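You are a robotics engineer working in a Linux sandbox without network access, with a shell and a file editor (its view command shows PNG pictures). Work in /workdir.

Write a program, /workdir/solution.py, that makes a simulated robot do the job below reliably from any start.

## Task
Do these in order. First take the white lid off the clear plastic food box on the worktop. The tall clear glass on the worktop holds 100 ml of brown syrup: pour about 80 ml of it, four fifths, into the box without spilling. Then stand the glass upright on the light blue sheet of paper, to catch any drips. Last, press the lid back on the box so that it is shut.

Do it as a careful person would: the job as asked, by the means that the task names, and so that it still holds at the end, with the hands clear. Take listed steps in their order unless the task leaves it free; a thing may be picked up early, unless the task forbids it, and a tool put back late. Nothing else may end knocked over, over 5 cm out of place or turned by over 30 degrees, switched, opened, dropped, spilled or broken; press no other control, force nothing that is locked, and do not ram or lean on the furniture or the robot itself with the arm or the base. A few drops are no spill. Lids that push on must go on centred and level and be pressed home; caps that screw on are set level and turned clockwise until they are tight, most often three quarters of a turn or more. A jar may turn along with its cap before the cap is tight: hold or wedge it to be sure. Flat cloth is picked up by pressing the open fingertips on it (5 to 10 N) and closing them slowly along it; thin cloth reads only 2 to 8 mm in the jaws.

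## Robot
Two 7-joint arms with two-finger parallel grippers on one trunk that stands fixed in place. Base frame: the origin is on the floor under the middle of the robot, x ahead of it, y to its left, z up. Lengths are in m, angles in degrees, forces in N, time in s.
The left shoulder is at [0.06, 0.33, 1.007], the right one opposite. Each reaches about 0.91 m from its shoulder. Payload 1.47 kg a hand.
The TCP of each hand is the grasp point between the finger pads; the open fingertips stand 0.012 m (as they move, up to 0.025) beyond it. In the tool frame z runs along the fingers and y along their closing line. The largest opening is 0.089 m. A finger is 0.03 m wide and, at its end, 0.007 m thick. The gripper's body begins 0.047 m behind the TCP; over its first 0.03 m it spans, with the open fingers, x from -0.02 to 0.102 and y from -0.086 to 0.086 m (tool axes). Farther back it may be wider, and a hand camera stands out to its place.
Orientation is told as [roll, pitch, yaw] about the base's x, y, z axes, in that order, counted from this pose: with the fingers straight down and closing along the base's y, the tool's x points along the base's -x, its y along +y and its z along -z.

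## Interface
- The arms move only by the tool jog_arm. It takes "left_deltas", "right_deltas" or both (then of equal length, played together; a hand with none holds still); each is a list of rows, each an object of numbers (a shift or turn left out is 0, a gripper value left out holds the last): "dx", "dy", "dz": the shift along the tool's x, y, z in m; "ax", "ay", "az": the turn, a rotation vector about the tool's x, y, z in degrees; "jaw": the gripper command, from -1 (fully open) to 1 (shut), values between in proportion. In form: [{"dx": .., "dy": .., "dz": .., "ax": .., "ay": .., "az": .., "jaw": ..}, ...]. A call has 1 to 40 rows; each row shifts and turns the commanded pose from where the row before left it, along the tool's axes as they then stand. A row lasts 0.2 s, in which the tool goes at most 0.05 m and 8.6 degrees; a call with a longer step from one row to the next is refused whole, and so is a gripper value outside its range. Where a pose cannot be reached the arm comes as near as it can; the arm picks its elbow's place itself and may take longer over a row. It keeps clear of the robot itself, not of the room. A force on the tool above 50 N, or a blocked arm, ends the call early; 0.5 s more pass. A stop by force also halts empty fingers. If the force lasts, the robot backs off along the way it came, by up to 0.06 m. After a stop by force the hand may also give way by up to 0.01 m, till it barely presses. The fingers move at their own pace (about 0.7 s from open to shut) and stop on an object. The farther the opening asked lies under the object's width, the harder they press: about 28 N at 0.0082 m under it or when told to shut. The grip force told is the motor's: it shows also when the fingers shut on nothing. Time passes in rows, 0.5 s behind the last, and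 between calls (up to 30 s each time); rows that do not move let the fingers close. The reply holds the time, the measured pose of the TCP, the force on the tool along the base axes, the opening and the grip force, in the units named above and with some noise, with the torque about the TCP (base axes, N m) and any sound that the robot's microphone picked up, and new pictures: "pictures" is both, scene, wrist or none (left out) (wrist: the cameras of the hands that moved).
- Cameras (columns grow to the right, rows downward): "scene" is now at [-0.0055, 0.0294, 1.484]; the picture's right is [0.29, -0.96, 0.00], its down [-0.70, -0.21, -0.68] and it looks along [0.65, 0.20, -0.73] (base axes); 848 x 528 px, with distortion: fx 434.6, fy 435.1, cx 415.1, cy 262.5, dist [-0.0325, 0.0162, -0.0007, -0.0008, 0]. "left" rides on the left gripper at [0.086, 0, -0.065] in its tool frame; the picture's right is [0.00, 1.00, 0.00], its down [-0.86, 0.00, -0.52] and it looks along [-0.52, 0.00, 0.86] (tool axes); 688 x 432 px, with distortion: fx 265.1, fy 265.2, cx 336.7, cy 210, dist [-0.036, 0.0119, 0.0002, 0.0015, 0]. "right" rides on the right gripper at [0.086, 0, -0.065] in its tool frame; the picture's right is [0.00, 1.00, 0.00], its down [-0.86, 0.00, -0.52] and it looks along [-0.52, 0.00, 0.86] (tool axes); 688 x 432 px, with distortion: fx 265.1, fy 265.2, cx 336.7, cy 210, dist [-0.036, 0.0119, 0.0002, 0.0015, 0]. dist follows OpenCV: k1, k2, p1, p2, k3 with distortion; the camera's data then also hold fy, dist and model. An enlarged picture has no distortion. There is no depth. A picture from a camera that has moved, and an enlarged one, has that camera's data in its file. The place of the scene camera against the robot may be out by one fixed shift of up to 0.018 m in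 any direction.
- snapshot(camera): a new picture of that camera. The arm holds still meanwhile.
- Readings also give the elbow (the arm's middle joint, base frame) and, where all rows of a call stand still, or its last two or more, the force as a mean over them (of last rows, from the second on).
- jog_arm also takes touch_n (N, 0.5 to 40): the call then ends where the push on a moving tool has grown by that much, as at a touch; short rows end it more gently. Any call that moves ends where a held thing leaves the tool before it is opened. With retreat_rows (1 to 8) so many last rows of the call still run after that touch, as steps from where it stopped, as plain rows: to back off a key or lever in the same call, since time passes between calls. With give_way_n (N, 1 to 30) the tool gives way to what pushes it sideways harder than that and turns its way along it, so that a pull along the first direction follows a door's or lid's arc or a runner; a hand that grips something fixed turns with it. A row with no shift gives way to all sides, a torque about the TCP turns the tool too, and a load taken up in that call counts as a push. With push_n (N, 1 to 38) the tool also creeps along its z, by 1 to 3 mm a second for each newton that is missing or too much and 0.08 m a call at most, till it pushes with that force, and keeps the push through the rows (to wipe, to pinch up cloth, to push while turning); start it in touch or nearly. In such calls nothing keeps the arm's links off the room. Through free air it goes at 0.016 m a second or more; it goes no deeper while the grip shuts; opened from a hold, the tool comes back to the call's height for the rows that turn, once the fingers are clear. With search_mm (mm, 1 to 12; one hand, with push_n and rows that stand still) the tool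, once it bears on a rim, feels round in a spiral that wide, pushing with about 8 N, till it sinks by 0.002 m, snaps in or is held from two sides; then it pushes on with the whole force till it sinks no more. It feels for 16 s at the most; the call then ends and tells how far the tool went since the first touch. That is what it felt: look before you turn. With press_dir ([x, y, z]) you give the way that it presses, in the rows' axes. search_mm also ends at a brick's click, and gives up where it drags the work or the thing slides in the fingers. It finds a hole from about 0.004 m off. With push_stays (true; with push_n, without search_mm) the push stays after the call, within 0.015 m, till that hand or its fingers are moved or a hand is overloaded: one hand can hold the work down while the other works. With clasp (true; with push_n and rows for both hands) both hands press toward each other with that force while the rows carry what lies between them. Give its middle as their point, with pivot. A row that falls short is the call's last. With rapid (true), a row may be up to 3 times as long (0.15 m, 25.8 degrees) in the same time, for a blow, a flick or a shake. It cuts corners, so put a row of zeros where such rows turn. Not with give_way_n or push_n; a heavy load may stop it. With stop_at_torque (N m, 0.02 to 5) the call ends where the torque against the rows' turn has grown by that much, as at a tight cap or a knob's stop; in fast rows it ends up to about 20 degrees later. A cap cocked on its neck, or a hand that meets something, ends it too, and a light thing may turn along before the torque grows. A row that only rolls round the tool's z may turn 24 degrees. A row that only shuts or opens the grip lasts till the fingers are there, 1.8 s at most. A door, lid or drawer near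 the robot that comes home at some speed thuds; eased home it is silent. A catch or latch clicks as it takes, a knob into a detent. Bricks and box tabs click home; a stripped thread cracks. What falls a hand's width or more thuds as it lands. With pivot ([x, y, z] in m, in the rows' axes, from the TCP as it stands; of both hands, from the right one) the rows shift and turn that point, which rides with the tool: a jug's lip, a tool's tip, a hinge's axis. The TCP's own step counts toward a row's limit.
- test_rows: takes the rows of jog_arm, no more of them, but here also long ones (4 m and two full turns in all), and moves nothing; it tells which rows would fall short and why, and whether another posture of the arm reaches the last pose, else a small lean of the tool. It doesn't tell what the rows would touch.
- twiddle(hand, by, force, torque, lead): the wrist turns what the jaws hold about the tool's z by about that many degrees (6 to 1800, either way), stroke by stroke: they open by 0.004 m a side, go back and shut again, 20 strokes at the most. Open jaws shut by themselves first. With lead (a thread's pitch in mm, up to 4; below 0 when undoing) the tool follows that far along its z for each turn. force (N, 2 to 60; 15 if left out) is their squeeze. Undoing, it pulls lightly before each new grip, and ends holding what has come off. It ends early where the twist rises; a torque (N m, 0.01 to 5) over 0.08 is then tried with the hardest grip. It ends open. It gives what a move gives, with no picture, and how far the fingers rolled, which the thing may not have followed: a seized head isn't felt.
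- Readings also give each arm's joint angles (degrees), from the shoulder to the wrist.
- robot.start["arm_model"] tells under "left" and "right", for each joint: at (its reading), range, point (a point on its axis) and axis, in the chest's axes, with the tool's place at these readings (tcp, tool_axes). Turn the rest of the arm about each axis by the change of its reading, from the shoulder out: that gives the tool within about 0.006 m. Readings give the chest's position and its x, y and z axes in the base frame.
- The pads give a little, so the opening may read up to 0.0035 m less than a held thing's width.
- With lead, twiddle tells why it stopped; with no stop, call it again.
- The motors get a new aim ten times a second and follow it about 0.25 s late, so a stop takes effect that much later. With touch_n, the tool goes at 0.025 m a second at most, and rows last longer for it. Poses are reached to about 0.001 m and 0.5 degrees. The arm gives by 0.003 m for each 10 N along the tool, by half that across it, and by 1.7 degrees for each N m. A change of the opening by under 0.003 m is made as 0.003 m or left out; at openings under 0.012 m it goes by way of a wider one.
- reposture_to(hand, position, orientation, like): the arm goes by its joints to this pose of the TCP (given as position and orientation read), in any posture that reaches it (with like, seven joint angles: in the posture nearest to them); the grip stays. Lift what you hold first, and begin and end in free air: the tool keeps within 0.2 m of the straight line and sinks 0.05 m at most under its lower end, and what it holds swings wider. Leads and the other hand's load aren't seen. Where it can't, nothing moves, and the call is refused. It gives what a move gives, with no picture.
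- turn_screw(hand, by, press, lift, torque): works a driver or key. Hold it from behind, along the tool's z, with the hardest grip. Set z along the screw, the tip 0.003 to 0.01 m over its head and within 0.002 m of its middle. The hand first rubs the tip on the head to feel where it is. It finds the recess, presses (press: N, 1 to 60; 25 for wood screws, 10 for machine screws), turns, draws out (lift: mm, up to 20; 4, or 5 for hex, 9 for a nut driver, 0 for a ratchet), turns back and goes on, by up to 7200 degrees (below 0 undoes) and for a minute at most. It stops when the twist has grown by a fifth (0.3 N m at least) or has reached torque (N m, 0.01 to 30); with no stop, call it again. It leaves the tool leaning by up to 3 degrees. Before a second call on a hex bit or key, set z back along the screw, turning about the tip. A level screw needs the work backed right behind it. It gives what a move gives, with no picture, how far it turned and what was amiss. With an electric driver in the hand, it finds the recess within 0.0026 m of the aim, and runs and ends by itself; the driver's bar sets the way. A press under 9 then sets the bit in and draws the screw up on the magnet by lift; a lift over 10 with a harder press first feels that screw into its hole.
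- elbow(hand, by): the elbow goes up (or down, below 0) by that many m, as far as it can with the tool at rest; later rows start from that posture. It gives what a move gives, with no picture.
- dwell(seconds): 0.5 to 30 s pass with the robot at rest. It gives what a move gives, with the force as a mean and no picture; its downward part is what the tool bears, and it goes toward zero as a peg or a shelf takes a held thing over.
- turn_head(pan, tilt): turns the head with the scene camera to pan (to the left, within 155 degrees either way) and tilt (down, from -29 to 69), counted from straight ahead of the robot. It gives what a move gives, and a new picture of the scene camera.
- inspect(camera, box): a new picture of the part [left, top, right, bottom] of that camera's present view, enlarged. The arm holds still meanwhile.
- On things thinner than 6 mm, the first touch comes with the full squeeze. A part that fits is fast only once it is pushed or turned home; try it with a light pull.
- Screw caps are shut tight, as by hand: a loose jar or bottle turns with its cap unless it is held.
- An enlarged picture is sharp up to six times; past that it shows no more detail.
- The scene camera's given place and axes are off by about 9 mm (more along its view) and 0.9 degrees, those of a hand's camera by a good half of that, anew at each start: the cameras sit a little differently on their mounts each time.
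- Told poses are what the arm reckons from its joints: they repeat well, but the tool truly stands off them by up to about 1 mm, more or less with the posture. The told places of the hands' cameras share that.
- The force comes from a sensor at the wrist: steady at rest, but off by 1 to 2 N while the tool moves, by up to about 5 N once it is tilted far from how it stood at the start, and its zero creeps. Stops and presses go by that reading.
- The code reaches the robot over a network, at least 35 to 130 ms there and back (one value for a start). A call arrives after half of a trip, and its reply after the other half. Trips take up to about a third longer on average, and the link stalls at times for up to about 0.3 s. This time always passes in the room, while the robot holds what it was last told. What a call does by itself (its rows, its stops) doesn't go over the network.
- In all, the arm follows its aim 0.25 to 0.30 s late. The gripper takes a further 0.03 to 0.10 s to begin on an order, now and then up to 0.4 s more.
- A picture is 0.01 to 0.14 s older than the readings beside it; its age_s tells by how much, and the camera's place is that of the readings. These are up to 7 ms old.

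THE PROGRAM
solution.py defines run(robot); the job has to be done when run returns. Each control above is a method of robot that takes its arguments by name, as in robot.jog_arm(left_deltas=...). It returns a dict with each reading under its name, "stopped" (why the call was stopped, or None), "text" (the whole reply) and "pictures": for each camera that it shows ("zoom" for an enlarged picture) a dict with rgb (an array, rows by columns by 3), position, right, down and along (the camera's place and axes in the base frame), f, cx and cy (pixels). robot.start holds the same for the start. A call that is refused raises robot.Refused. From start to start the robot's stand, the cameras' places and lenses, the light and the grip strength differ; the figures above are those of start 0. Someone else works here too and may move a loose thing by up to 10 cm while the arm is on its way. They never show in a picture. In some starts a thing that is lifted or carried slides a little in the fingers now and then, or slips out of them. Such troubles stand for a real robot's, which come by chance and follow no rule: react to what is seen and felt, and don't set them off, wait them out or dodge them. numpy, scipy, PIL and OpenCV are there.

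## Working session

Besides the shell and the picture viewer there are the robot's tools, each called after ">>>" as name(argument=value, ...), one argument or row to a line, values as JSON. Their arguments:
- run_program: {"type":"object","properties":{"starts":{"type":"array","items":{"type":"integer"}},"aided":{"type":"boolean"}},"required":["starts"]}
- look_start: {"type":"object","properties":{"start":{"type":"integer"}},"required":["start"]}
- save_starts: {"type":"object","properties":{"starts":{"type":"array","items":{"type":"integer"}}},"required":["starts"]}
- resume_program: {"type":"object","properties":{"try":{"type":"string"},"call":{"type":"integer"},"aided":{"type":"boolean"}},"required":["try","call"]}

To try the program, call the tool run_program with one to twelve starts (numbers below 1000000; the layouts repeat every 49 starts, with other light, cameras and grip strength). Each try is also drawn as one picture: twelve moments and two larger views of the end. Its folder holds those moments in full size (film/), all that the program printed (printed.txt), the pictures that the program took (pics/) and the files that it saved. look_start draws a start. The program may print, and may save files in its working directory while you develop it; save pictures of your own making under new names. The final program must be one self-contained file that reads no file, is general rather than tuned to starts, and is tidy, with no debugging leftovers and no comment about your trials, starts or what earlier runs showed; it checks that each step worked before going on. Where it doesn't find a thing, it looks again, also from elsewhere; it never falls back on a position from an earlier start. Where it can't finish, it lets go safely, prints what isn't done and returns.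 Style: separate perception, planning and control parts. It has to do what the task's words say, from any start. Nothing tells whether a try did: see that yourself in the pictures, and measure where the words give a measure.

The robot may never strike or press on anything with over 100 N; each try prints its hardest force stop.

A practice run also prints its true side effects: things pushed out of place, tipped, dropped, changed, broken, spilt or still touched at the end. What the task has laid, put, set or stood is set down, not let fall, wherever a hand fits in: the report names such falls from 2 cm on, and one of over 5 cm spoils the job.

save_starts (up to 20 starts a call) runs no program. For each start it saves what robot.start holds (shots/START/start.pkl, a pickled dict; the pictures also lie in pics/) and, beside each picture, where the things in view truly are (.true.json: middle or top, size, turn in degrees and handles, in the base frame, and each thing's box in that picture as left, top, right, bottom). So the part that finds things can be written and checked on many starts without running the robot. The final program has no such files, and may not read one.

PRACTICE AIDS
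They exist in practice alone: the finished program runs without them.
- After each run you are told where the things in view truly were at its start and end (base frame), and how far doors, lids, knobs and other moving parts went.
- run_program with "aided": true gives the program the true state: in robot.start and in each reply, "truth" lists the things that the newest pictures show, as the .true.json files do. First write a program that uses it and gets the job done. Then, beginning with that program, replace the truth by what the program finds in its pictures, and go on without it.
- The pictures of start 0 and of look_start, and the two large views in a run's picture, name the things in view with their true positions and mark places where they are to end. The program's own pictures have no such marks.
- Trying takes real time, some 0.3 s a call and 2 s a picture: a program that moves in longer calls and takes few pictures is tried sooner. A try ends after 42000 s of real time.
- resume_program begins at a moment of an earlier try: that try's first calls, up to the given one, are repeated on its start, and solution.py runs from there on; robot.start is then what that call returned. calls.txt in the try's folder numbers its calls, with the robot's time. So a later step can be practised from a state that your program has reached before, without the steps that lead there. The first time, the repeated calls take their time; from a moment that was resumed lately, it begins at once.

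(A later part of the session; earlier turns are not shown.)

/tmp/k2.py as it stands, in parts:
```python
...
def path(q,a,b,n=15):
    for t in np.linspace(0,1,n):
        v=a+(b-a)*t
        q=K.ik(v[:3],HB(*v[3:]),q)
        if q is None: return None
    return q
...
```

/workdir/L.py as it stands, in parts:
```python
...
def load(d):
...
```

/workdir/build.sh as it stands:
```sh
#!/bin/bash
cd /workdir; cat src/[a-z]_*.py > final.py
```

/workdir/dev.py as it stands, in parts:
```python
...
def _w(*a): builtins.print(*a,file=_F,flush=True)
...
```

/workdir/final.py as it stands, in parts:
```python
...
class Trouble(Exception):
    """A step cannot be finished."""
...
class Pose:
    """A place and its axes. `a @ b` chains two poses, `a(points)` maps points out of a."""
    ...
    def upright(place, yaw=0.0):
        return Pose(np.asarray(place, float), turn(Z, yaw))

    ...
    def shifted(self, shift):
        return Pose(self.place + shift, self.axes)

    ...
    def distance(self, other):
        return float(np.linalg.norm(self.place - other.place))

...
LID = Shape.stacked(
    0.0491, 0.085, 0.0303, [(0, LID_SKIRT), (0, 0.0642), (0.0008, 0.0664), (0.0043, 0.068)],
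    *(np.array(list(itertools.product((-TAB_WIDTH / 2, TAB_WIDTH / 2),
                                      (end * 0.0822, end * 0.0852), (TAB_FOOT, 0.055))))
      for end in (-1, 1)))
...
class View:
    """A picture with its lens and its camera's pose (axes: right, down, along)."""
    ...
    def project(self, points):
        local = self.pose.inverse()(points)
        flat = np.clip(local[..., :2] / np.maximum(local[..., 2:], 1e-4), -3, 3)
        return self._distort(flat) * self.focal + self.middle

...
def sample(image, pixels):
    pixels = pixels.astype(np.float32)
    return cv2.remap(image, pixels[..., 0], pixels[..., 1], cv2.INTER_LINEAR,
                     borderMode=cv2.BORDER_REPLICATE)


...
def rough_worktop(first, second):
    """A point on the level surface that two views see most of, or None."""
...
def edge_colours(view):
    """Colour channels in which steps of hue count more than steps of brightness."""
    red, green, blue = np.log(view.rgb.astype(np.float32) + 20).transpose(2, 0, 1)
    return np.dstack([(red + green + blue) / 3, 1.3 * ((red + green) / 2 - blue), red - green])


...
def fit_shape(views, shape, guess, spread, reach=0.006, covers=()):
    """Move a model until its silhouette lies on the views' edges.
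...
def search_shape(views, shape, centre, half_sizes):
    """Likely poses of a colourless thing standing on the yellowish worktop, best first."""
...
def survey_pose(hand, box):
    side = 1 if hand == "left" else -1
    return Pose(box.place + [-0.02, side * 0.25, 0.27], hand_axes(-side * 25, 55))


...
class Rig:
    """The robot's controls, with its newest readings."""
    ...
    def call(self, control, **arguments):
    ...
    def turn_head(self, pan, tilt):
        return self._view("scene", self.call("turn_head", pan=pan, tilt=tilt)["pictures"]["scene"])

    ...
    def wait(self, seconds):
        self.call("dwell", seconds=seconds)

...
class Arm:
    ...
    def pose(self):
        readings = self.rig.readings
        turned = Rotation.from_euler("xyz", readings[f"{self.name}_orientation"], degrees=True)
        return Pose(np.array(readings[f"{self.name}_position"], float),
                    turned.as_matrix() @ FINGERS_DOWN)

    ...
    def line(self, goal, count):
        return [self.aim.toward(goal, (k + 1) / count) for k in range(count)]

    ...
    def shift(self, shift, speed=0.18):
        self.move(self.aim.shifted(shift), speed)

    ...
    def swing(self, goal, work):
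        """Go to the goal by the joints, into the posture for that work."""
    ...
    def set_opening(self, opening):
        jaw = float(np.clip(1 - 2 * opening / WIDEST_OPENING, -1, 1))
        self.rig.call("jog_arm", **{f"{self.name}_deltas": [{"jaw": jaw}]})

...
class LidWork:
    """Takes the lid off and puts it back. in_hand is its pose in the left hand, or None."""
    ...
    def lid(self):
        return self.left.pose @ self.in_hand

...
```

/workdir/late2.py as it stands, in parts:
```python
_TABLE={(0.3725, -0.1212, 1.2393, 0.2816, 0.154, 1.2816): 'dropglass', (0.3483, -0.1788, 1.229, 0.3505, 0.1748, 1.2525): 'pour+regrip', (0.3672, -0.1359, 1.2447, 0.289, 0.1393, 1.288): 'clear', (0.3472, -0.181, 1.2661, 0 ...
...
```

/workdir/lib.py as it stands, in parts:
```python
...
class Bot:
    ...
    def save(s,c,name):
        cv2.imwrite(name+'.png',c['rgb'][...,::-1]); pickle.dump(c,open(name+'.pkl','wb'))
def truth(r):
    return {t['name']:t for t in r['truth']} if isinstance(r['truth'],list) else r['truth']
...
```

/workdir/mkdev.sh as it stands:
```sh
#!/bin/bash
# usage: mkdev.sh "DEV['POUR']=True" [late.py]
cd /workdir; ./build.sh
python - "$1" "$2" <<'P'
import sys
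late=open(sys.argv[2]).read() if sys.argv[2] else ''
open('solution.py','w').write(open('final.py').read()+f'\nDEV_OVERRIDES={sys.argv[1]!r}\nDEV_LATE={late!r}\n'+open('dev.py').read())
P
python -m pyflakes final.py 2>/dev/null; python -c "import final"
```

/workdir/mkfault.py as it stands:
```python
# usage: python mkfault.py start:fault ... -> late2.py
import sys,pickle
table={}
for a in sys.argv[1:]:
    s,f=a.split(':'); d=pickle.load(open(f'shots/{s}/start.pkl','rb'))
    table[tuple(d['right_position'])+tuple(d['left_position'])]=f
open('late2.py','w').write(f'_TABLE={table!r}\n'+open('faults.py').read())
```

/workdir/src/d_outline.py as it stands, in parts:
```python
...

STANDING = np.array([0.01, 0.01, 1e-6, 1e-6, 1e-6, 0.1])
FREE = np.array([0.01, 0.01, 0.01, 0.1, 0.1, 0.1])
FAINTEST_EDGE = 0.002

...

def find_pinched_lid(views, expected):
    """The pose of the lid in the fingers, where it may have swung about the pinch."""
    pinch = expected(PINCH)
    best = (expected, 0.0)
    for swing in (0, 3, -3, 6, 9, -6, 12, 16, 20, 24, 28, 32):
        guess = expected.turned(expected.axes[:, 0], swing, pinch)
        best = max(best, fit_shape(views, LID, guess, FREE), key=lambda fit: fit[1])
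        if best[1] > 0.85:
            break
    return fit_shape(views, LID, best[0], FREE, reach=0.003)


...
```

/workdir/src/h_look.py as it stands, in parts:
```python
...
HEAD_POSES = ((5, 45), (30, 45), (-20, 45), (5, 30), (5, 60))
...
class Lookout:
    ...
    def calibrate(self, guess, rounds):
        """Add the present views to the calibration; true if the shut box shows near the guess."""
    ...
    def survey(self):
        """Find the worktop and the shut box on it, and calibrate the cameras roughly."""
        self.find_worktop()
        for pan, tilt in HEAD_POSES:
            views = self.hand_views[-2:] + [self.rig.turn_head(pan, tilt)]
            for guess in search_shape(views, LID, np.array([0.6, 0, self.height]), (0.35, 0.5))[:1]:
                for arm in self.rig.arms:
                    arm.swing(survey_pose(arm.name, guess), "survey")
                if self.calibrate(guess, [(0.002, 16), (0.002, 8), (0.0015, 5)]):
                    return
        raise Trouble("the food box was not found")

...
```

View /tmp/m.png

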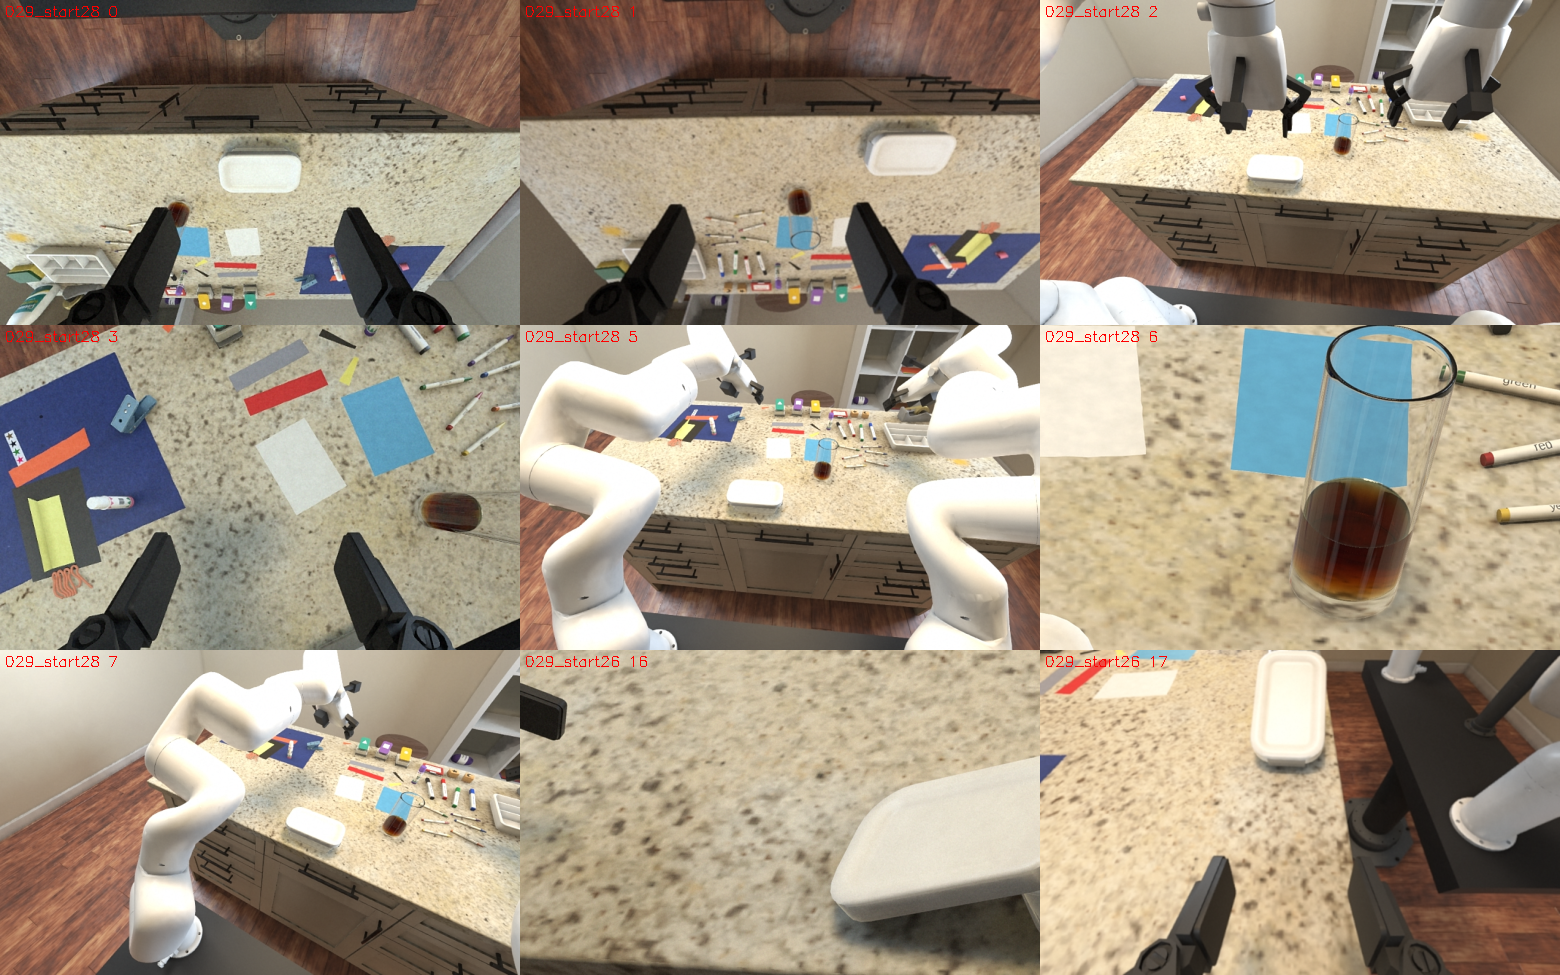

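```bash
cd /workdir && cat > ts.py <<'EOF'
from L import *
import glob,json,os
from multiprocessing import Pool
cv2.setNumThreads(1)
ROUGH=np.array([0.02,0.02,0.03,0.02,0.02,0.1])
def one(s):
    d=pickle.load(open(f'shots/{s}/start.pkl','rb'))
    vs={c:View(c,p) for c,p in d['pictures'].items()}
    true=np.array({0:(.465,.05),1:(.465,.15),2:(.415,.1),3:(.465,.1),4:(.465,.05)}[0])
    for f in glob.glob(f'shots/{s}/pics/*.true.json'):
        t=json.load(open(f)); t=t if isinstance(t,list) else t.get('things',t)
        for x in t:
            if x['name']=='lid': true=np.array(x['centre'][:2])
    w=rough_worktop(vs['left'],vs['right'])
    if w is None: return f'{s} no worktop'
    out=f'{s} h{(w[2]-.914)*1000:.0f} '
    t0=time.process_time()
    for c,v in vs.items():
        out+=f'| {c[0]} '
        for g in search_shape([v],LID,np.array([.6,0,w[2]]),(.35,.5))[:3]:
            p,su=fit_shape([v],LID,g,ROUGH,reach=0.01)
            e=np.linalg.norm(p.place[:2]-true)*1000
            out+=(f'[{su:.2f} e{e:.0f} z{(p.place[2]-.914)*1000:.0f}] ' if e<70 else f'{su:.2f} ')
    return out+f'{time.process_time()-t0:.1f}s'
with Pool(os.cpu_count()) as P:
    for r in P.imap(one,range(60)): print(r)
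EOF
nproc; python ts.py
```

```text
2
0 h13 | s 0.87 0.84 0.78 | r [0.98 e13 z6] 0.66 0.87 | l [0.95 e5 z7] 0.76 0.66 1.6s
1 h3 | s [1.00 e14 z3] 0.78 0.57 | r [0.99 e8 z-1] 0.76 0.81 | l [0.97 e4 z13] 0.83 0.78 1.6s
2 h-4 | s 0.87 [0.90 e15 z6] 0.72 | r [0.71 e25 z-7] 0.73 0.69 | l [1.00 e3 z4] 0.86 0.78 1.6s
3 h-3 | s [0.94 e6 z-6] 0.73 0.89 | r [0.98 e7 z1] 0.64 0.72 | l [0.91 e9 z-18] 0.73 0.74 1.6s
4 h-9 | s [1.00 e33 z12] 0.75 0.81 | r 0.68 [0.84 e8 z-14] 0.68 | l [1.00 e4 z1] 0.79 0.81 1.6s
5 h34 | s 0.75 0.80 0.81 | r 0.55 0.85 0.61 | l 0.93 0.76 0.81 1.6s
6 h10 | s 0.90 [1.00 e15 z17] 0.78 | r [0.67 e17 z11] 0.90 0.69 | l 0.59 0.73 0.86 1.6s
7 h-1 | s [0.93 e5 z1] 0.88 0.62 | r [0.81 e9 z-3] 0.73 0.48 | l [0.87 e9 z-10] 0.80 0.77 1.6s
8 h14 | s 0.84 [1.00 e9 z13] 0.89 | r [0.92 e3 z15] 0.72 0.73 | l 0.89 [0.99 e6 z-3] 0.83 1.6s
9 h22 | s 0.78 [1.00 e14 z-5] 0.73 | r [0.59 e25 z28] 0.77 0.65 | l 0.77 0.79 [0.97 e5 z10] 1.6s
10 h-1 | s [0.98 e2 z16] 0.72 0.76 | r [0.97 e3 z-6] 0.89 0.81 | l [0.99 e3 z-1] 0.72 0.64 1.6s
11 h-5 | s [1.00 e23 z2] 0.83 0.74 | r [0.99 e7 z-1] 0.81 0.78 | l [1.00 e2 z-6] 0.67 0.78 1.6s
12 h6 | s [1.00 e15 z30] 0.64 0.82 | r [0.75 e10 z9] 0.68 0.71 | l 0.82 [1.00 e2 z-3] 0.71 1.5s
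13 h-15 | s [0.90 e54 z-28] 0.62 0.82 | r 0.67 0.70 0.71 | l [0.81 e15 z-27] 0.74 0.87 1.6s
14 h1 | s [1.00 e6 z9] 0.86 0.57 | r [1.00 e2 z-6] 0.53 0.59 | l [0.88 e15 z-13] 0.87 0.85 1.5s
15 h4 | s [0.99 e14 z1] 0.69 0.89 | r [0.99 e4 z10] 0.65 0.59 | l [0.97 e7 z-8] 0.81 0.80 1.5s
16 h-15 | s 0.95 [1.00 e6 z17] 0.70 | r [0.82 e25 z-29] 0.87 0.76 | l [0.88 e31 z-32] 0.81 0.71 1.5s
17 h12 | s [0.97 e3 z2] 0.85 0.75 | r [1.00 e5 z8] 0.92 0.64 | l 0.81 [0.98 e2 z-1] 0.60 1.5s
18 h9 | s 0.84 0.85 [1.00 e16 z10] | r [0.98 e4 z2] 0.65 0.64 | l 0.64 [0.96 e8 z-5] 0.77 1.6s
19 h-5 | s [0.84 e27 z-30] 0.84 0.83 | r [0.88 e6 z-10] 0.67 0.93 | l [1.00 e2 z1] 0.76 0.82 1.6s
20 h-6 | s [1.00 e15 z0] 0.87 0.89 | r [0.94 e8 z-9] 0.88 0.80 | l [0.96 e9 z-1] 0.70 0.65 1.6s
21 h-15 | s [1.00 e4 z1] 0.81 0.90 | r [0.98 e6 z-4] 0.91 0.61 | l [0.99 e4 z-10] 0.80 0.84 1.6s
22 h-5 | s [0.93 e10 z-4] 0.72 0.73 | r 0.75 [0.80 e14 z-6] 0.83 | l [1.00 e2 z-2] 0.67 0.81 1.5s
23 h-12 | s 0.87 [0.87 e21 z-21] 0.72 | r [0.85 e12 z-9] 0.78 0.77 | l [0.88 e7 z-22] 0.79 0.74 1.6s
24 h-1 | s [0.96 e4 z-4] 0.86 0.90 | r [0.99 e3 z-5] 0.71 0.69 | l [1.00 e5 z3] 0.70 0.88 1.6s
25 h19 | s 0.84 0.87 0.85 | r [0.99 e6 z13] 0.81 0.83 | l 0.84 0.78 [0.99 e8 z5] 1.6s
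26 h10 | s 0.85 [1.00 e27 z-6] 0.82 | r [0.69 e14 z9] 0.69 0.68 | l [1.00 e4 z11] 0.77 0.71 1.6s
27 h0 | s [1.00 e39 z10] 0.88 0.85 | r [0.93 e14 z-17] 0.92 0.87 | l [1.00 e3 z-1] 0.75 0.83 1.6s
28 h-28 | s 0.78 [0.93 e45 z-21] 0.87 | r 0.78 0.80 0.82 | l 0.69 0.70 0.67 1.6s
29 h8 | s 0.83 0.84 [1.00 e14 z-3] | r 0.85 [0.77 e13 z6] 0.82 | l 0.67 0.72 [0.98 e7 z-2] 1.6s
30 h-7 | s [0.92 e6 z-4] 0.83 0.83 | r [0.99 e8 z-13] 1.00 0.76 | l [0.98 e5 z-4] 0.69 0.84 1.6s
31 h-12 | s 0.70 [0.81 e46 z-27] 0.50 | r [0.88 e8 z-10] 0.85 0.80 | l [0.88 e17 z-26] 0.82 0.91 1.6s
32 h29 | s [1.00 e22 z11] 0.88 0.89 | r [0.99 e5 z13] 0.73 0.67 | l 0.69 0.74 0.78 1.6s
33 h-13 | s [0.82 e35 z-29] 0.83 0.69 | r 0.83 [1.00 e7 z-6] 0.61 | l [1.00 e8 z-3] 0.74 0.78 1.6s
34 h2 | s [0.92 e9 z12] 0.82 0.77 | r [0.86 e4 z-3] 0.60 0.69 | l [0.97 e10 z15] 0.73 0.75 1.6s
35 h-1 | s 0.95 [1.00 e7 z3] 0.83 | r [0.99 e5 z1] 0.78 0.96 | l [0.98 e10 z-1] 0.71 0.69 1.7s
36 h4 | s 0.80 [0.98 e16 z8] 0.68 | r [0.90 e6 z2] 0.63 0.73 | l [0.89 e19 z-20] 0.82 0.70 1.6s
37 h-30 | s 0.86 [0.86 e42 z-41] 0.84 | r 0.76 0.82 0.83 | l [0.87 e21 z-25] 0.76 0.82 1.6s
38 h6 | s [1.00 e20 z17] 0.75 0.64 | r [0.99 e5 z5] 0.85 0.80 | l [0.82 e10 z-4] 0.82 0.77 1.6s
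39 h-15 | s [1.00 e24 z6] 0.80 0.79 | r [1.00 e4 z-8] 0.75 0.83 | l [0.92 e31 z-39] 0.76 0.74 1.6s
40 h13 | s [0.98 e8 z12] 0.60 0.81 | r [0.99 e1 z-4] 0.67 0.90 | l 0.60 [0.77 e10 z5] 0.75 1.6s
41 h2 | s 0.89 [0.98 e23 z2] 0.70 | r [0.99 e4 z-2] 0.81 0.75 | l [0.99 e7 z6] 0.84 0.64 1.6s
42 h6 | s 0.77 [1.00 e17 z10] 0.78 | r [0.89 e10 z-7] 0.83 0.70 | l [0.81 e15 z-14] 0.78 0.79 1.6s
43 h0 | s 0.83 [1.00 e22 z-9] 0.81 | r [1.00 e9 z10] 0.89 0.79 | l [0.97 e5 z2] 0.71 0.73 1.6s
44 h-3 | s 0.85 0.79 [1.00 e8 z13] | r 0.92 [1.00 e6 z4] 0.90 | l [0.93 e3 z1] 0.62 0.69 1.6s
45 h-2 | s [0.98 e23 z1] 0.92 0.72 | r [0.92 e5 z-2] 0.80 0.73 | l [1.00 e3 z-4] 0.84 0.81 1.6s
46 h-11 | s [0.98 e4 z7] 0.89 0.68 | r [0.97 e5 z-8] 0.87 0.86 | l [0.89 e16 z-23] 0.72 0.72 1.6s
47 h-5 | s 0.82 [0.98 e14 z-11] 0.74 | r [0.97 e2 z-4] 0.91 0.89 | l [0.87 e13 z-24] 0.80 0.91 1.6s
48 h-10 | s [0.96 e5 z7] 0.76 0.83 | r [0.97 e7 z-7] 0.90 0.65 | l [1.00 e4 z-1] 0.83 0.67 1.5s
49 h-0 | s [0.97 e9 z22] 0.73 0.87 | r [1.00 e9 z11] 0.85 0.70 | l [0.97 e3 z-4] 0.88 0.73 1.6s
50 h13 | s 0.71 0.71 0.79 | r [1.00 e4 z11] 0.72 0.96 | l [1.00 e5 z2] 0.71 0.57 1.5s
51 h-14 | s [0.89 e55 z-31] 0.79 0.82 | r [0.99 e13 z5] 0.84 0.94 | l [0.97 e13 z-6] 0.78 0.62 1.6s
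52 h-17 | s 0.79 [0.93 e36 z-34] 0.79 | r 0.74 [0.86 e9 z-8] 0.81 | l [0.91 e16 z-18] 0.74 0.77 1.5s
53 h-2 | s [1.00 e9 z-6] 0.68 0.82 | r [0.99 e5 z4] 0.70 0.78 | l [1.00 e6 z-2] 0.83 0.74 1.5s
54 h-8 | s 0.78 [1.00 e25 z11] 0.84 | r [0.99 e10 z-3] 0.66 0.65 | l [0.95 e5 z-3] 0.86 0.72 1.6s
55 h17 | s [0.98 e18 z7] 0.72 0.69 | r [0.97 e2 z4] 0.48 0.69 | l [0.99 e7 z11] 0.91 0.78 1.6s
56 h-4 | s [0.94 e26 z13] 0.92 0.88 | r [0.98 e1 z-11] 0.78 0.65 | l [0.99 e8 z-8] 0.70 0.57 1.6s
57 h14 | s [1.00 e8 z14] 0.63 0.85 | r [1.00 e4 z11] 0.78 0.83 | l [0.96 e8 z3] 0.91 0.68 1.5s
58 h16 | s 0.89 [1.00 e18 z17] 0.86 | r [0.75 e35 z19] 0.83 0.82 | l [1.00 e7 z12] 0.77 0.72 1.6s
59 h7 | s [1.00 e7 z12] 0.88 0.72 | r [0.97 e6 z-1] 0.93 0.74 | l [0.98 e6 z-1] 0.67 0.76 1.6s
```

```bash
cd /workdir && cat > ts.py <<'EOF'
from L import *
import glob,json,os
from multiprocessing import Pool
cv2.setNumThreads(1)
ROUGH=np.array([0.02,0.02,0.03,0.02,0.02,0.1])
def feats(v,pose):
    col=edge_colours(v)
    inner=np.stack([LID.top*[k,1-(1-k)*.57,1] for k in np.linspace(0.1,0.85,8)])
    outer=np.stack([LID.top*[k,1+(k-1)*.57,1] for k in (1.3,1.5,1.7)])
    a=sample(col,v.project(pose(inner))).reshape(-1,3); b=sample(col,v.project(pose(outer))).reshape(-1,3)
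    m=np.median(a,0); d=np.linalg.norm(a-m,axis=1)
    return [*np.percentile(d,[50,75,90]),*(m-np.median(b,0)),m[1],m[2]]
def one(s):
    d=pickle.load(open(f'shots/{s}/start.pkl','rb'))
    vs={c:View(c,p) for c,p in d['pictures'].items()}
    for f in glob.glob(f'shots/{s}/pics/*.true.json'):
        t=json.load(open(f)); t=t if isinstance(t,list) else t.get('things',t)
        for x in t:
            if x['name']=='lid': true=np.array(x['centre'][:2])
    w=rough_worktop(vs['left'],vs['right'])
    out=[]
    for c,v in vs.items():
        for k,g in enumerate(search_shape([v],LID,np.array([.6,0,w[2]]),(.35,.5))):
            p,su=fit_shape([v],LID,g,ROUGH,reach=0.01)
            e=np.linalg.norm(p.place[:2]-true)*1000
            out.append([s,'srl'.index(c[0]),k,e,np.linalg.norm(g.place[:2]-true)*1000,g.yaw,su,*feats(v,g)])
    return out
with Pool(os.cpu_count()) as P:
    R=np.concatenate(P.map(one,range(60)))
np.save('/tmp/R.npy',R)
ok=(R[:,4]<70)&(abs(R[:,5])<15)
print('found per start',np.bincount(R[ok,0].astype(int),minlength=60))
print('rank',np.bincount(R[ok,2].astype(int)))
for j,n in enumerate(['sup','d50','d75','d90','dbright','dtint','drg','tint','rg']):
    print(n,'true',np.percentile(R[ok,6+j],[0,5,25,50,75,95,100]),'false',np.percentile(R[~ok,6+j],[0,1,5,25,50,75,95,100]))
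EOF
python ts.py
```

```text
found per start [3 3 3 3 3 1 2 3 3 3 3 3 3 2 3 3 3 3 3 3 3 3 3 3 3 3 3 3 3 3 3 3 2 3 3 3 3 3 3 3 3 3 3 3 3 3 3 3 3 3 3 3 3 3 3 3 3 3 3 3]
rank [132  30   6   4   3]
sup true [0.59 0.8  0.92 0.98 1.   1.   1.  ] false [0.47 0.5  0.59 0.69 0.76 0.83 0.9  1.  ]
d50 true [0.   0.   0.02 0.02 0.03 0.03 0.04] false [0.   0.01 0.01 0.03 0.04 0.11 0.38 0.73]
d75 true [0.   0.   0.02 0.03 0.04 0.05 0.06] false [0.02 0.02 0.03 0.06 0.22 0.49 0.87 1.51]
d90 true [0.   0.01 0.05 0.05 0.06 0.08 0.13] false [0.03 0.03 0.04 0.23 0.59 0.91 1.31 1.9 ]
dbright true [0.06 0.13 0.17 0.2  0.22 0.24 0.32] false [-1.25 -0.92 -0.63 -0.44 -0.12 -0.01  0.2   1.16]
dtint true [-0.35 -0.32 -0.27 -0.23 -0.21 -0.18 -0.16] false [-0.82 -0.8  -0.77 -0.67 -0.62 -0.39 -0.1   0.09]
drg true [-0.15 -0.11 -0.09 -0.07 -0.06 -0.04  0.02] false [-0.49 -0.47 -0.43 -0.16 -0.12 -0.09 -0.03  0.01]
tint true [-0.02  0.    0.02  0.05  0.09  0.13  0.23] false [-0.68 -0.62 -0.59 -0.52 -0.43 -0.14  0.11  0.31]
rg true [-0.05 -0.01  0.    0.    0.02  0.04  0.06] false [-0.46 -0.39 -0.35 -0.13 -0.07 -0.02  0.04  0.11]
```

```bash
cd /workdir && python - <<'EOF'
import re
p='src/d_outline.py'; s=open(p).read()
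s=s.replace('''STANDING = np.array([0.01, 0.01, 1e-6, 1e-6, 1e-6, 0.1])
''','''STANDING = np.array([0.01, 0.01, 1e-6, 1e-6, 1e-6, 0.1])
ROUGHLY_STANDING = np.array([0.02, 0.02, 0.03, 0.02, 0.02, 0.1])
''')
s=s.replace('''def find_pinched_lid(''','''def whiteness(view, lid):
    """The share of a lid's top that is brighter and less yellow than the worktop around it."""
    def colours(scales):
        rings = np.stack([LID.top * [scale, scale, 1] for scale in scales])
        return sample(edge_colours(view), view.project(lid(rings))).reshape(-1, 3)

    change = colours(np.linspace(0.2, 0.88, 8)) - np.median(colours((1.3, 1.5, 1.7)), axis=0)
    return float(np.mean((change[:, 0] > 0.02) & (np.abs(change[:, 1] + 0.28) < 0.2)))


def spot_shut_box(views, height):
    """Likely poses of the shut box, best first, from views that need not agree yet."""
    found = []
    for view in views:
        for guess in search_shape([view], LID, np.array([0.6, 0, height]), (0.35, 0.5)):
            white = whiteness(view, guess)
            if white > 0.85:
                pose, support = fit_shape([view], LID, guess, ROUGHLY_STANDING, reach=0.01)
                found.append((white ** 2 * support, Pose.upright(pose.place, pose.yaw)))
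    return [pose for _, pose in sorted(found, key=lambda entry: -entry[0])]


def find_pinched_lid(''')
open(p,'w').write(s)
EOF
./build.sh; cat > ts2.py <<'EOF'
from L import *
import glob,json,os
from multiprocessing import Pool
cv2.setNumThreads(1)
def show(name,vs,true,w):
    out=f'{name} '
    for p in spot_shut_box(vs,w[2]):
        e=np.linalg.norm(p.place[:2]-true)*1000
        out+=f'[e{e:.0f} z{(p.place[2]-.914)*1000:.0f} y{p.yaw:.0f}] ' if e<70 else f'FALSE{np.round(p.place[:2],2)} '
    return out
def one(s):
    if isinstance(s,str):
        V=load(s); vs=[V(i) for i in range(3)]
        return show(s,vs,vs[0].truth['lid']['centre'][:2],rough_worktop(*vs[:2]))
    d=pickle.load(open(f'shots/{s}/start.pkl','rb'))
    vs={c:View(c,p) for c,p in d['pictures'].items()}
    for f in glob.glob(f'shots/{s}/pics/*.true.json'):
        t=json.load(open(f)); t=t if isinstance(t,list) else t.get('things',t)
        for x in t:
            if x['name']=='lid': true=np.array(x['centre'][:2])
    return show(s,list(vs.values()),true,rough_worktop(vs['left'],vs['right']))
with Pool(2) as P:
    for r in P.imap(one,list(range(60))+[os.path.basename(d) for d in sorted(glob.glob('runs/02[89]_*'))]): print(r)
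EOF
python ts2.py
```

```text
0 [e14 z4 y-0] [e5 z7 y0] [e13 z6 y0] 
1 [e14 z3 y1] [e8 z-1 y-0] [e4 z13 y0] 
2 [e3 z4 y-0] [e15 z6 y0] FALSE[0.77 0.11] [e25 z-7 y3] FALSE[0.74 0.1 ] 
3 [e7 z1 y0] [e6 z-6 y-0] [e9 z-18 y0] 
4 [e33 z12 y0] [e4 z1 y0] [e8 z-14 y2] FALSE[0.73 0.09] 
5 [e6 z21 y-1] 
6 [e15 z17 y-1] [e17 z11 y-4] 
7 [e5 z1 y1] [e9 z-10 y-0] [e9 z-3 y1] 
8 [e9 z13 y0] [e6 z-3 y-0] [e3 z15 y-2] 
9 [e5 z10 y0] [e14 z-5 y2] [e25 z28 y-3] 
10 [e3 z-1 y-0] [e2 z16 y1] [e3 z-6 y0] FALSE[0.78 0.05] FALSE[0.8  0.05] 
11 [e23 z2 y0] [e2 z-6 y-0] [e7 z-1 y-0] 
12 [e15 z30 y1] [e2 z-3 y0] [e10 z9 y-3] FALSE[0.75 0.09] 
13 [e54 z-28 y0] [e15 z-27 y-1] FALSE[0.71 0.06] FALSE[0.7  0.05] 
14 [e6 z9 y0] [e2 z-6 y0] [e15 z-13 y0] 
15 [e4 z10 y0] [e14 z1 y0] [e7 z-8 y1] 
16 [e6 z17 y1] [e31 z-32 y-0] [e25 z-29 y1] FALSE[0.77 0.  ] FALSE[ 0.74 -0.  ] 
17 [e5 z8 y0] [e2 z-1 y0] [e3 z2 y0] 
18 [e16 z10 y0] [e4 z2 y-0] [e8 z-5 y-0] 
19 [e2 z1 y0] [e6 z-10 y2] [e27 z-30 y1] FALSE[0.71 0.05] FALSE[0.72 0.05] 
20 [e15 z0 y0] [e9 z-1 y-0] [e8 z-9 y0] 
21 [e4 z1 y-1] [e4 z-10 y0] [e6 z-4 y0] 
22 [e2 z-2 y-0] [e10 z-4 y-0] [e14 z-6 y2] 
23 [e7 z-22 y1] [e21 z-21 y-1] [e12 z-9 y1] FALSE[0.71 0.04] FALSE[0.68 0.04] 
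24 [e5 z3 y-0] [e3 z-5 y1] [e4 z-4 y0] 
25 [e6 z13 y0] [e8 z5 y0] [e2 z2 y1] 
26 [e4 z11 y0] [e27 z-6 y1] [e14 z9 y-3] 
27 [e39 z10 y0] [e3 z-1 y-0] [e14 z-17 y-0] 
28 [e26 z-26 y1] [e45 z-21 y-0] [e29 z-30 y0] 
29 [e14 z-3 y-0] [e7 z-2 y-0] [e13 z6 y-3] 
30 [e8 z-13 y-0] [e5 z-4 y0] [e6 z-4 y-0] 
31 [e17 z-26 y1] [e8 z-10 y1] [e46 z-27 y-1] FALSE[0.73 0.05] 
32 [e22 z11 y-0] [e5 z13 y-0] FALSE[0.65 0.02] 
33 [e7 z-6 y0] [e8 z-3 y-0] [e35 z-29 y1] 
34 [e10 z15 y-0] [e9 z12 y-0] [e4 z-3 y1] 
35 [e7 z3 y0] [e5 z1 y0] [e10 z-1 y-0] 
36 [e16 z8 y1] [e6 z2 y-1] [e19 z-20 y-0] 
37 [e20 z-19 y0] [e21 z-25 y0] [e42 z-41 y-1] FALSE[0.77 0.03] FALSE[0.74 0.03] FALSE[0.75 0.06] FALSE[0.74 0.06] 
38 [e20 z17 y0] [e5 z5 y1] [e10 z-4 y0] 
39 [e24 z6 y-1] [e4 z-8 y-0] [e31 z-39 y-0] FALSE[0.78 0.03] 
40 [e8 z12 y1] [e1 z-4 y0] [e10 z5 y-1] 
41 [e4 z-2 y-0] [e7 z6 y-0] [e23 z2 y1] 
42 [e17 z10 y0] [e10 z-7 y1] [e15 z-14 y0] 
43 [e22 z-9 y-1] [e9 z10 y-1] [e5 z2 y-0] 
44 [e8 z13 y0] [e6 z4 y0] [e3 z1 y-0] 
45 [e3 z-4 y0] [e23 z1 y0] [e5 z-2 y0] 
46 [e4 z7 y0] [e5 z-8 y0] [e16 z-23 y1] FALSE[0.72 0.06] 
47 [e2 z-4 y0] [e14 z-11 y-0] [e13 z-24 y0] 
48 [e4 z-1 y-0] [e7 z-7 y-0] [e5 z7 y-2] 
49 [e9 z11 y-0] [e3 z-4 y-0] [e9 z22 y-1] FALSE[0.79 0.05] FALSE[0.79 0.04] 
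50 [e4 z11 y0] [e5 z2 y0] [e7 z3 y-0] 
51 [e13 z5 y0] [e13 z-6 y-0] [e55 z-31 y0] FALSE[0.74 0.09] FALSE[0.76 0.09] 
52 [e36 z-34 y1] [e16 z-18 y1] [e9 z-8 y1] 
53 [e9 z-6 y-1] [e6 z-2 y0] [e5 z4 y-0] 
54 [e25 z11 y0] [e10 z-3 y-0] [e5 z-3 y0] FALSE[0.79 0.04] FALSE[0.83 0.04] 
55 [e7 z11 y0] [e18 z7 y0] [e2 z4 y0] 
56 [e8 z-8 y0] [e1 z-11 y0] [e26 z13 y-1] FALSE[0.78 0.11] FALSE[0.74 0.11] 
57 [e8 z14 y0] [e4 z11 y1] [e8 z3 y-1] 
58 [e18 z17 y-1] [e7 z12 y-0] [e35 z19 y0] 
59 [e7 z12 y1] [e6 z-1 y0] [e6 z-1 y-0] 
028_start18 [e15 z8 y0] [e4 z2 y-0] [e9 z-8 y-1] 
028_start20 [e15 z-1 y0] [e10 z-1 y-0] [e8 z-10 y0] 
028_start21 [e4 z-10 y0] [e6 z-5 y0] [e52 z-43 y-1] 
029_start22 [e2 z-2 y-1] [e8 z-2 y-0] [e14 z-6 y2] 
029_start23 [e24 z-24 y-1] [e7 z-23 y1] [e12 z-8 y1] FALSE[0.71 0.04] FALSE[0.67 0.04] 
029_start24 [e4 z-6 y1] [e5 z-6 y0] [e5 z2 y0] 
029_start25 [e6 z13 y0] [e8 z5 y0] [e0 z3 y1] 
029_start26 [e4 z11 y0] [e26 z-6 y1] [e13 z8 y-3] 
029_start27 [e37 z12 y0] [e16 z-22 y0] [e14 z-17 y-0] FALSE[ 0.79 -0.46] 
029_start28 [e26 z-26 y1] [e22 z-21 y0] [e49 z-28 y-1] 
029_start29 [e12 z-3 y0] [e7 z-2 y-0] [e13 z6 y-3] 
```

```bash
cd /workdir && python - <<'EOF'
p='src/h_look.py'; s=open(p).read()
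old=s[s.index('        for pan, tilt in HEAD_POSES:'):s.index('        raise Trouble("the food box was not found")')]
new='''        tried = []
        for pan, tilt in HEAD_POSES:
            views = self.hand_views[-2:] + [self.rig.turn_head(pan, tilt)]
            guesses = spot_shut_box(views, self.height)
            if not guesses:
                continue
            guess = min(guesses, key=lambda pose: sum(pose.distance(t) < 0.07 for t in tried))
            tried.append(guess)
            for arm in self.rig.arms:
                arm.swing(survey_pose(arm.name, guess), "survey")
            if self.calibrate(guess, [(0.002, 16), (0.002, 8), (0.0015, 5)]):
                return
'''
s=s.replace(old,new); open(p,'w').write(s)
EOF
cat > faults.py <<'EOF'
_F0=dict(name='',n=0)
_init=Rig.__init__
def _init2(self,robot):
    k=np.array(list(robot.start['right_position'])+list(robot.start['left_position']))
    _F0['name']=min(_TABLE.items(),key=lambda kv:np.abs(k-kv[0]).sum())[1]; _w('FAULT',_F0['name'])
    _init(self,robot)
Rig.__init__=_init2
def _exp(self):
    self.left.set_opening(0.064); self.left.shift(0.003*Y); self.left.set_opening(0.048)
    self.rig.wait(1)
    arm,d=(self.right,-1) if _F0['name']=='A' else (self.left,1)
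    rows=arm.rows(arm.line(arm.aim.shifted(d*0.03*Y),12))
    r=self.rig.call('jog_arm',**{arm.name+'_deltas':rows})
    print(r['stopped'],'|',r['left_finger_gap'],r['left_force'],r['left_position']); _w(r['text'])
    raise SystemExit
def _peel(self):
    try: _exp(self)
    except SystemExit: raise Exception('end')
LidWork.peel=_peel
EOF
python mkfault.py 28:A 37:B && ./mkdev.sh "" late2.py
```

```text
(no output)
```

>>> run_program(
  starts=[28,37],
  aided=true,
)

```text
start 28: the program ran to its end; ended at 40 s after 32 calls; force stops 0; side effects: food box is still touched; food box/cap is still touched; picture: runs/030_start28/film.png
truly, at the start (base frame, m): food box middle [0.465, 0.1, 0.944], turned -90.0 degrees; tall glass middle [0.62, -0.12, 0.989], turned -90.0 degrees; craft paper middle [0.785, -0.12, 0.914], its own corners [[0.713, -0.058, 0.914], [0.705, -0.172, 0.916], [0.857, -0.182, 0.914], [0.864, -0.068, 0.914]], 100% lying open; lid middle [0.465, 0.1, 0.973], turned -90.0 degrees
truly, at the end (base frame, m): food box middle [0.462, 0.085, 0.945], turned -89.0 degrees; tall glass middle [0.62, -0.12, 0.989], turned -90.0 degrees; craft paper middle [0.785, -0.12, 0.914], its own corners [[0.713, -0.058, 0.914], [0.705, -0.172, 0.916], [0.857, -0.182, 0.914], [0.864, -0.068, 0.914]], 100% lying open; lid middle [0.462, 0.086, 0.974], turned -89.0 degrees; middle cupboard drawer middle [0.693, 0.0, 0.79], slid to 0.0 (shut 0.0, open 0.575); note paper middle [0.785, 0.05, 0.914], its own corners [[0.711, 0.094, 0.914], [0.72, -0.006, 0.916], [0.859, 0.006, 0.914], [0.85, 0.106, 0.914]], 100% lying open; crayon middle [0.692, -0.26, 0.918], turned -78.0 degrees; crayon middle [0.75, -0.255, 0.918], turned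 -69.0 degrees; top left drawer unit drawer middle [0.693, 0.5, 0.789], slid to 0.0 (shut 0.0, open 0.575); glue stick middle [0.855, 0.347, 0.957], turned -142.0 degrees; yarn tassel middle [0.773, 0.476, 0.917]; glue middle [0.855, 0.347, 0.984], slid to 0.008 (shut 0.0, open 0.02); glue stick knob middle [0.854, 0.347, 0.92], turned to 720.0 degrees (shut 0.0, open 1800.0); yarn tassel middle [0.772, 0.495, 0.917]; crayon middle [0.808, -0.25, 0.918], turned -104.0 degrees; yarn tassel middle [0.773, 0.506, 0.916]
truly, parts that move: glue slides from 0 (shut) to 20 (open) mm: 8 at the start, 8 to 8 on the way, 8 at the end; middle cupboard drawer slides from 0 (shut) to 575 (open) mm: 0 at the start, 0 to 0 on the way, 0 at the end; top left drawer unit drawer slides from 0 (shut) to 575 (open) mm: 0 at the start, 0 to 0 on the way, 0 at the end; glue stick knob turns from 0 (shut) to 1800 (open) degrees: 720 at the start, 720 to 720 on the way, 720 at the end
None | 0.0502 [-1.9, -21.9, 1.8] [0.4611, 0.1951, 0.9576]
ack (most recent call last):
  File "<string>", line 18, in _peel
  File "<string>", line 16, in _exp
SystemExit

During handling of the above exception, another exception occurred:

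Traceback (most recent call last):
  File "solution.py", line 1642, in run
    try: _run(robot)
         ~~~~^^^^^^^
  File "solution.py", line 1565, in run
    action()
    ~~~~~~^^
  File "solution.py", line 1154, in take_off
    if self.grip_box() and self.pinch_tab(self.box) and self.peel():
                                                        ~~~~~~~~~^^
  File "<string>", line 19, in _peel
Exception: end

start 37: the program ran to its end; ended at 44 s after 32 calls; force stops 0; side effects: food box is still touched; food box/cap is still touched; picture: runs/030_start37/film.png
truly, at the start (base frame, m): food box middle [0.465, 0.1, 0.944], turned -90.0 degrees; tall glass middle [0.62, -0.12, 0.989], turned -90.0 degrees; craft paper middle [0.785, -0.12, 0.914], its own corners [[0.713, -0.058, 0.914], [0.705, -0.172, 0.916], [0.857, -0.182, 0.914], [0.864, -0.068, 0.914]], 100% lying open; lid middle [0.465, 0.1, 0.973], turned -90.0 degrees
truly, at the end (base frame, m): food box middle [0.461, 0.114, 0.945], turned -91.0 degrees; tall glass middle [0.62, -0.12, 0.989], turned -90.0 degrees; craft paper middle [0.785, -0.12, 0.914], its own corners [[0.713, -0.058, 0.914], [0.705, -0.172, 0.916], [0.857, -0.182, 0.914], [0.864, -0.068, 0.914]], 100% lying open; lid middle [0.461, 0.115, 0.974], turned -91.0 degrees; middle cupboard drawer middle [0.693, 0.0, 0.79], slid to 0.0 (shut 0.0, open 0.575); note paper middle [0.785, 0.05, 0.914], its own corners [[0.711, 0.094, 0.914], [0.72, -0.006, 0.916], [0.859, 0.006, 0.914], [0.85, 0.106, 0.914]], 100% lying open; crayon middle [0.692, -0.26, 0.918], turned -78.0 degrees; top left drawer unit drawer middle [0.693, 0.5, 0.789], slid to 0.0 (shut 0.0, open 0.575); yarn tassel middle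 [0.773, 0.476, 0.917]; glue stick middle [0.855, 0.347, 0.957], turned -142.0 degrees; glue stick knob middle [0.854, 0.347, 0.92], turned to 720.0 degrees (shut 0.0, open 1800.0); glue middle [0.855, 0.347, 0.984], slid to 0.008 (shut 0.0, open 0.02); yarn tassel middle [0.772, 0.495, 0.917]; crayon middle [0.75, -0.255, 0.918], turned -69.0 degrees; yarn tassel middle [0.773, 0.506, 0.916]; yarn tassel middle [0.774, 0.518, 0.916]
truly, parts that move: glue slides from 0 (shut) to 20 (open) mm: 8 at the start, 8 to 8 on the way, 8 at the end; middle cupboard drawer slides from 0 (shut) to 575 (open) mm: 0 at the start, 0 to 0 on the way, 0 at the end; top left drawer unit drawer slides from 0 (shut) to 575 (open) mm: 0 at the start, 0 to 0 on the way, 0 at the end; glue stick knob turns from 0 (shut) to 1800 (open) degrees: 720 at the start, 720 to 720 on the way, 720 at the end
None | 0.05 [-3.2, -22.9, 2.1] [0.4617, 0.2229, 0.9565]
ack (most recent call last):
  File "<string>", line 18, in _peel
  File "<string>", line 16, in _exp
SystemExit

During handling of the above exception, another exception occurred:

Traceback (most recent call last):
  File "solution.py", line 1642, in run
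    try: _run(robot)
         ~~~~^^^^^^^
  File "solution.py", line 1565, in run
    action()
    ~~~~~~^^
  File "solution.py", line 1154, in take_off
    if self.grip_box() and self.pinch_tab(self.box) and self.peel():
                                                        ~~~~~~~~~^^
  File "<string>", line 19, in _peel
Exception: end
```

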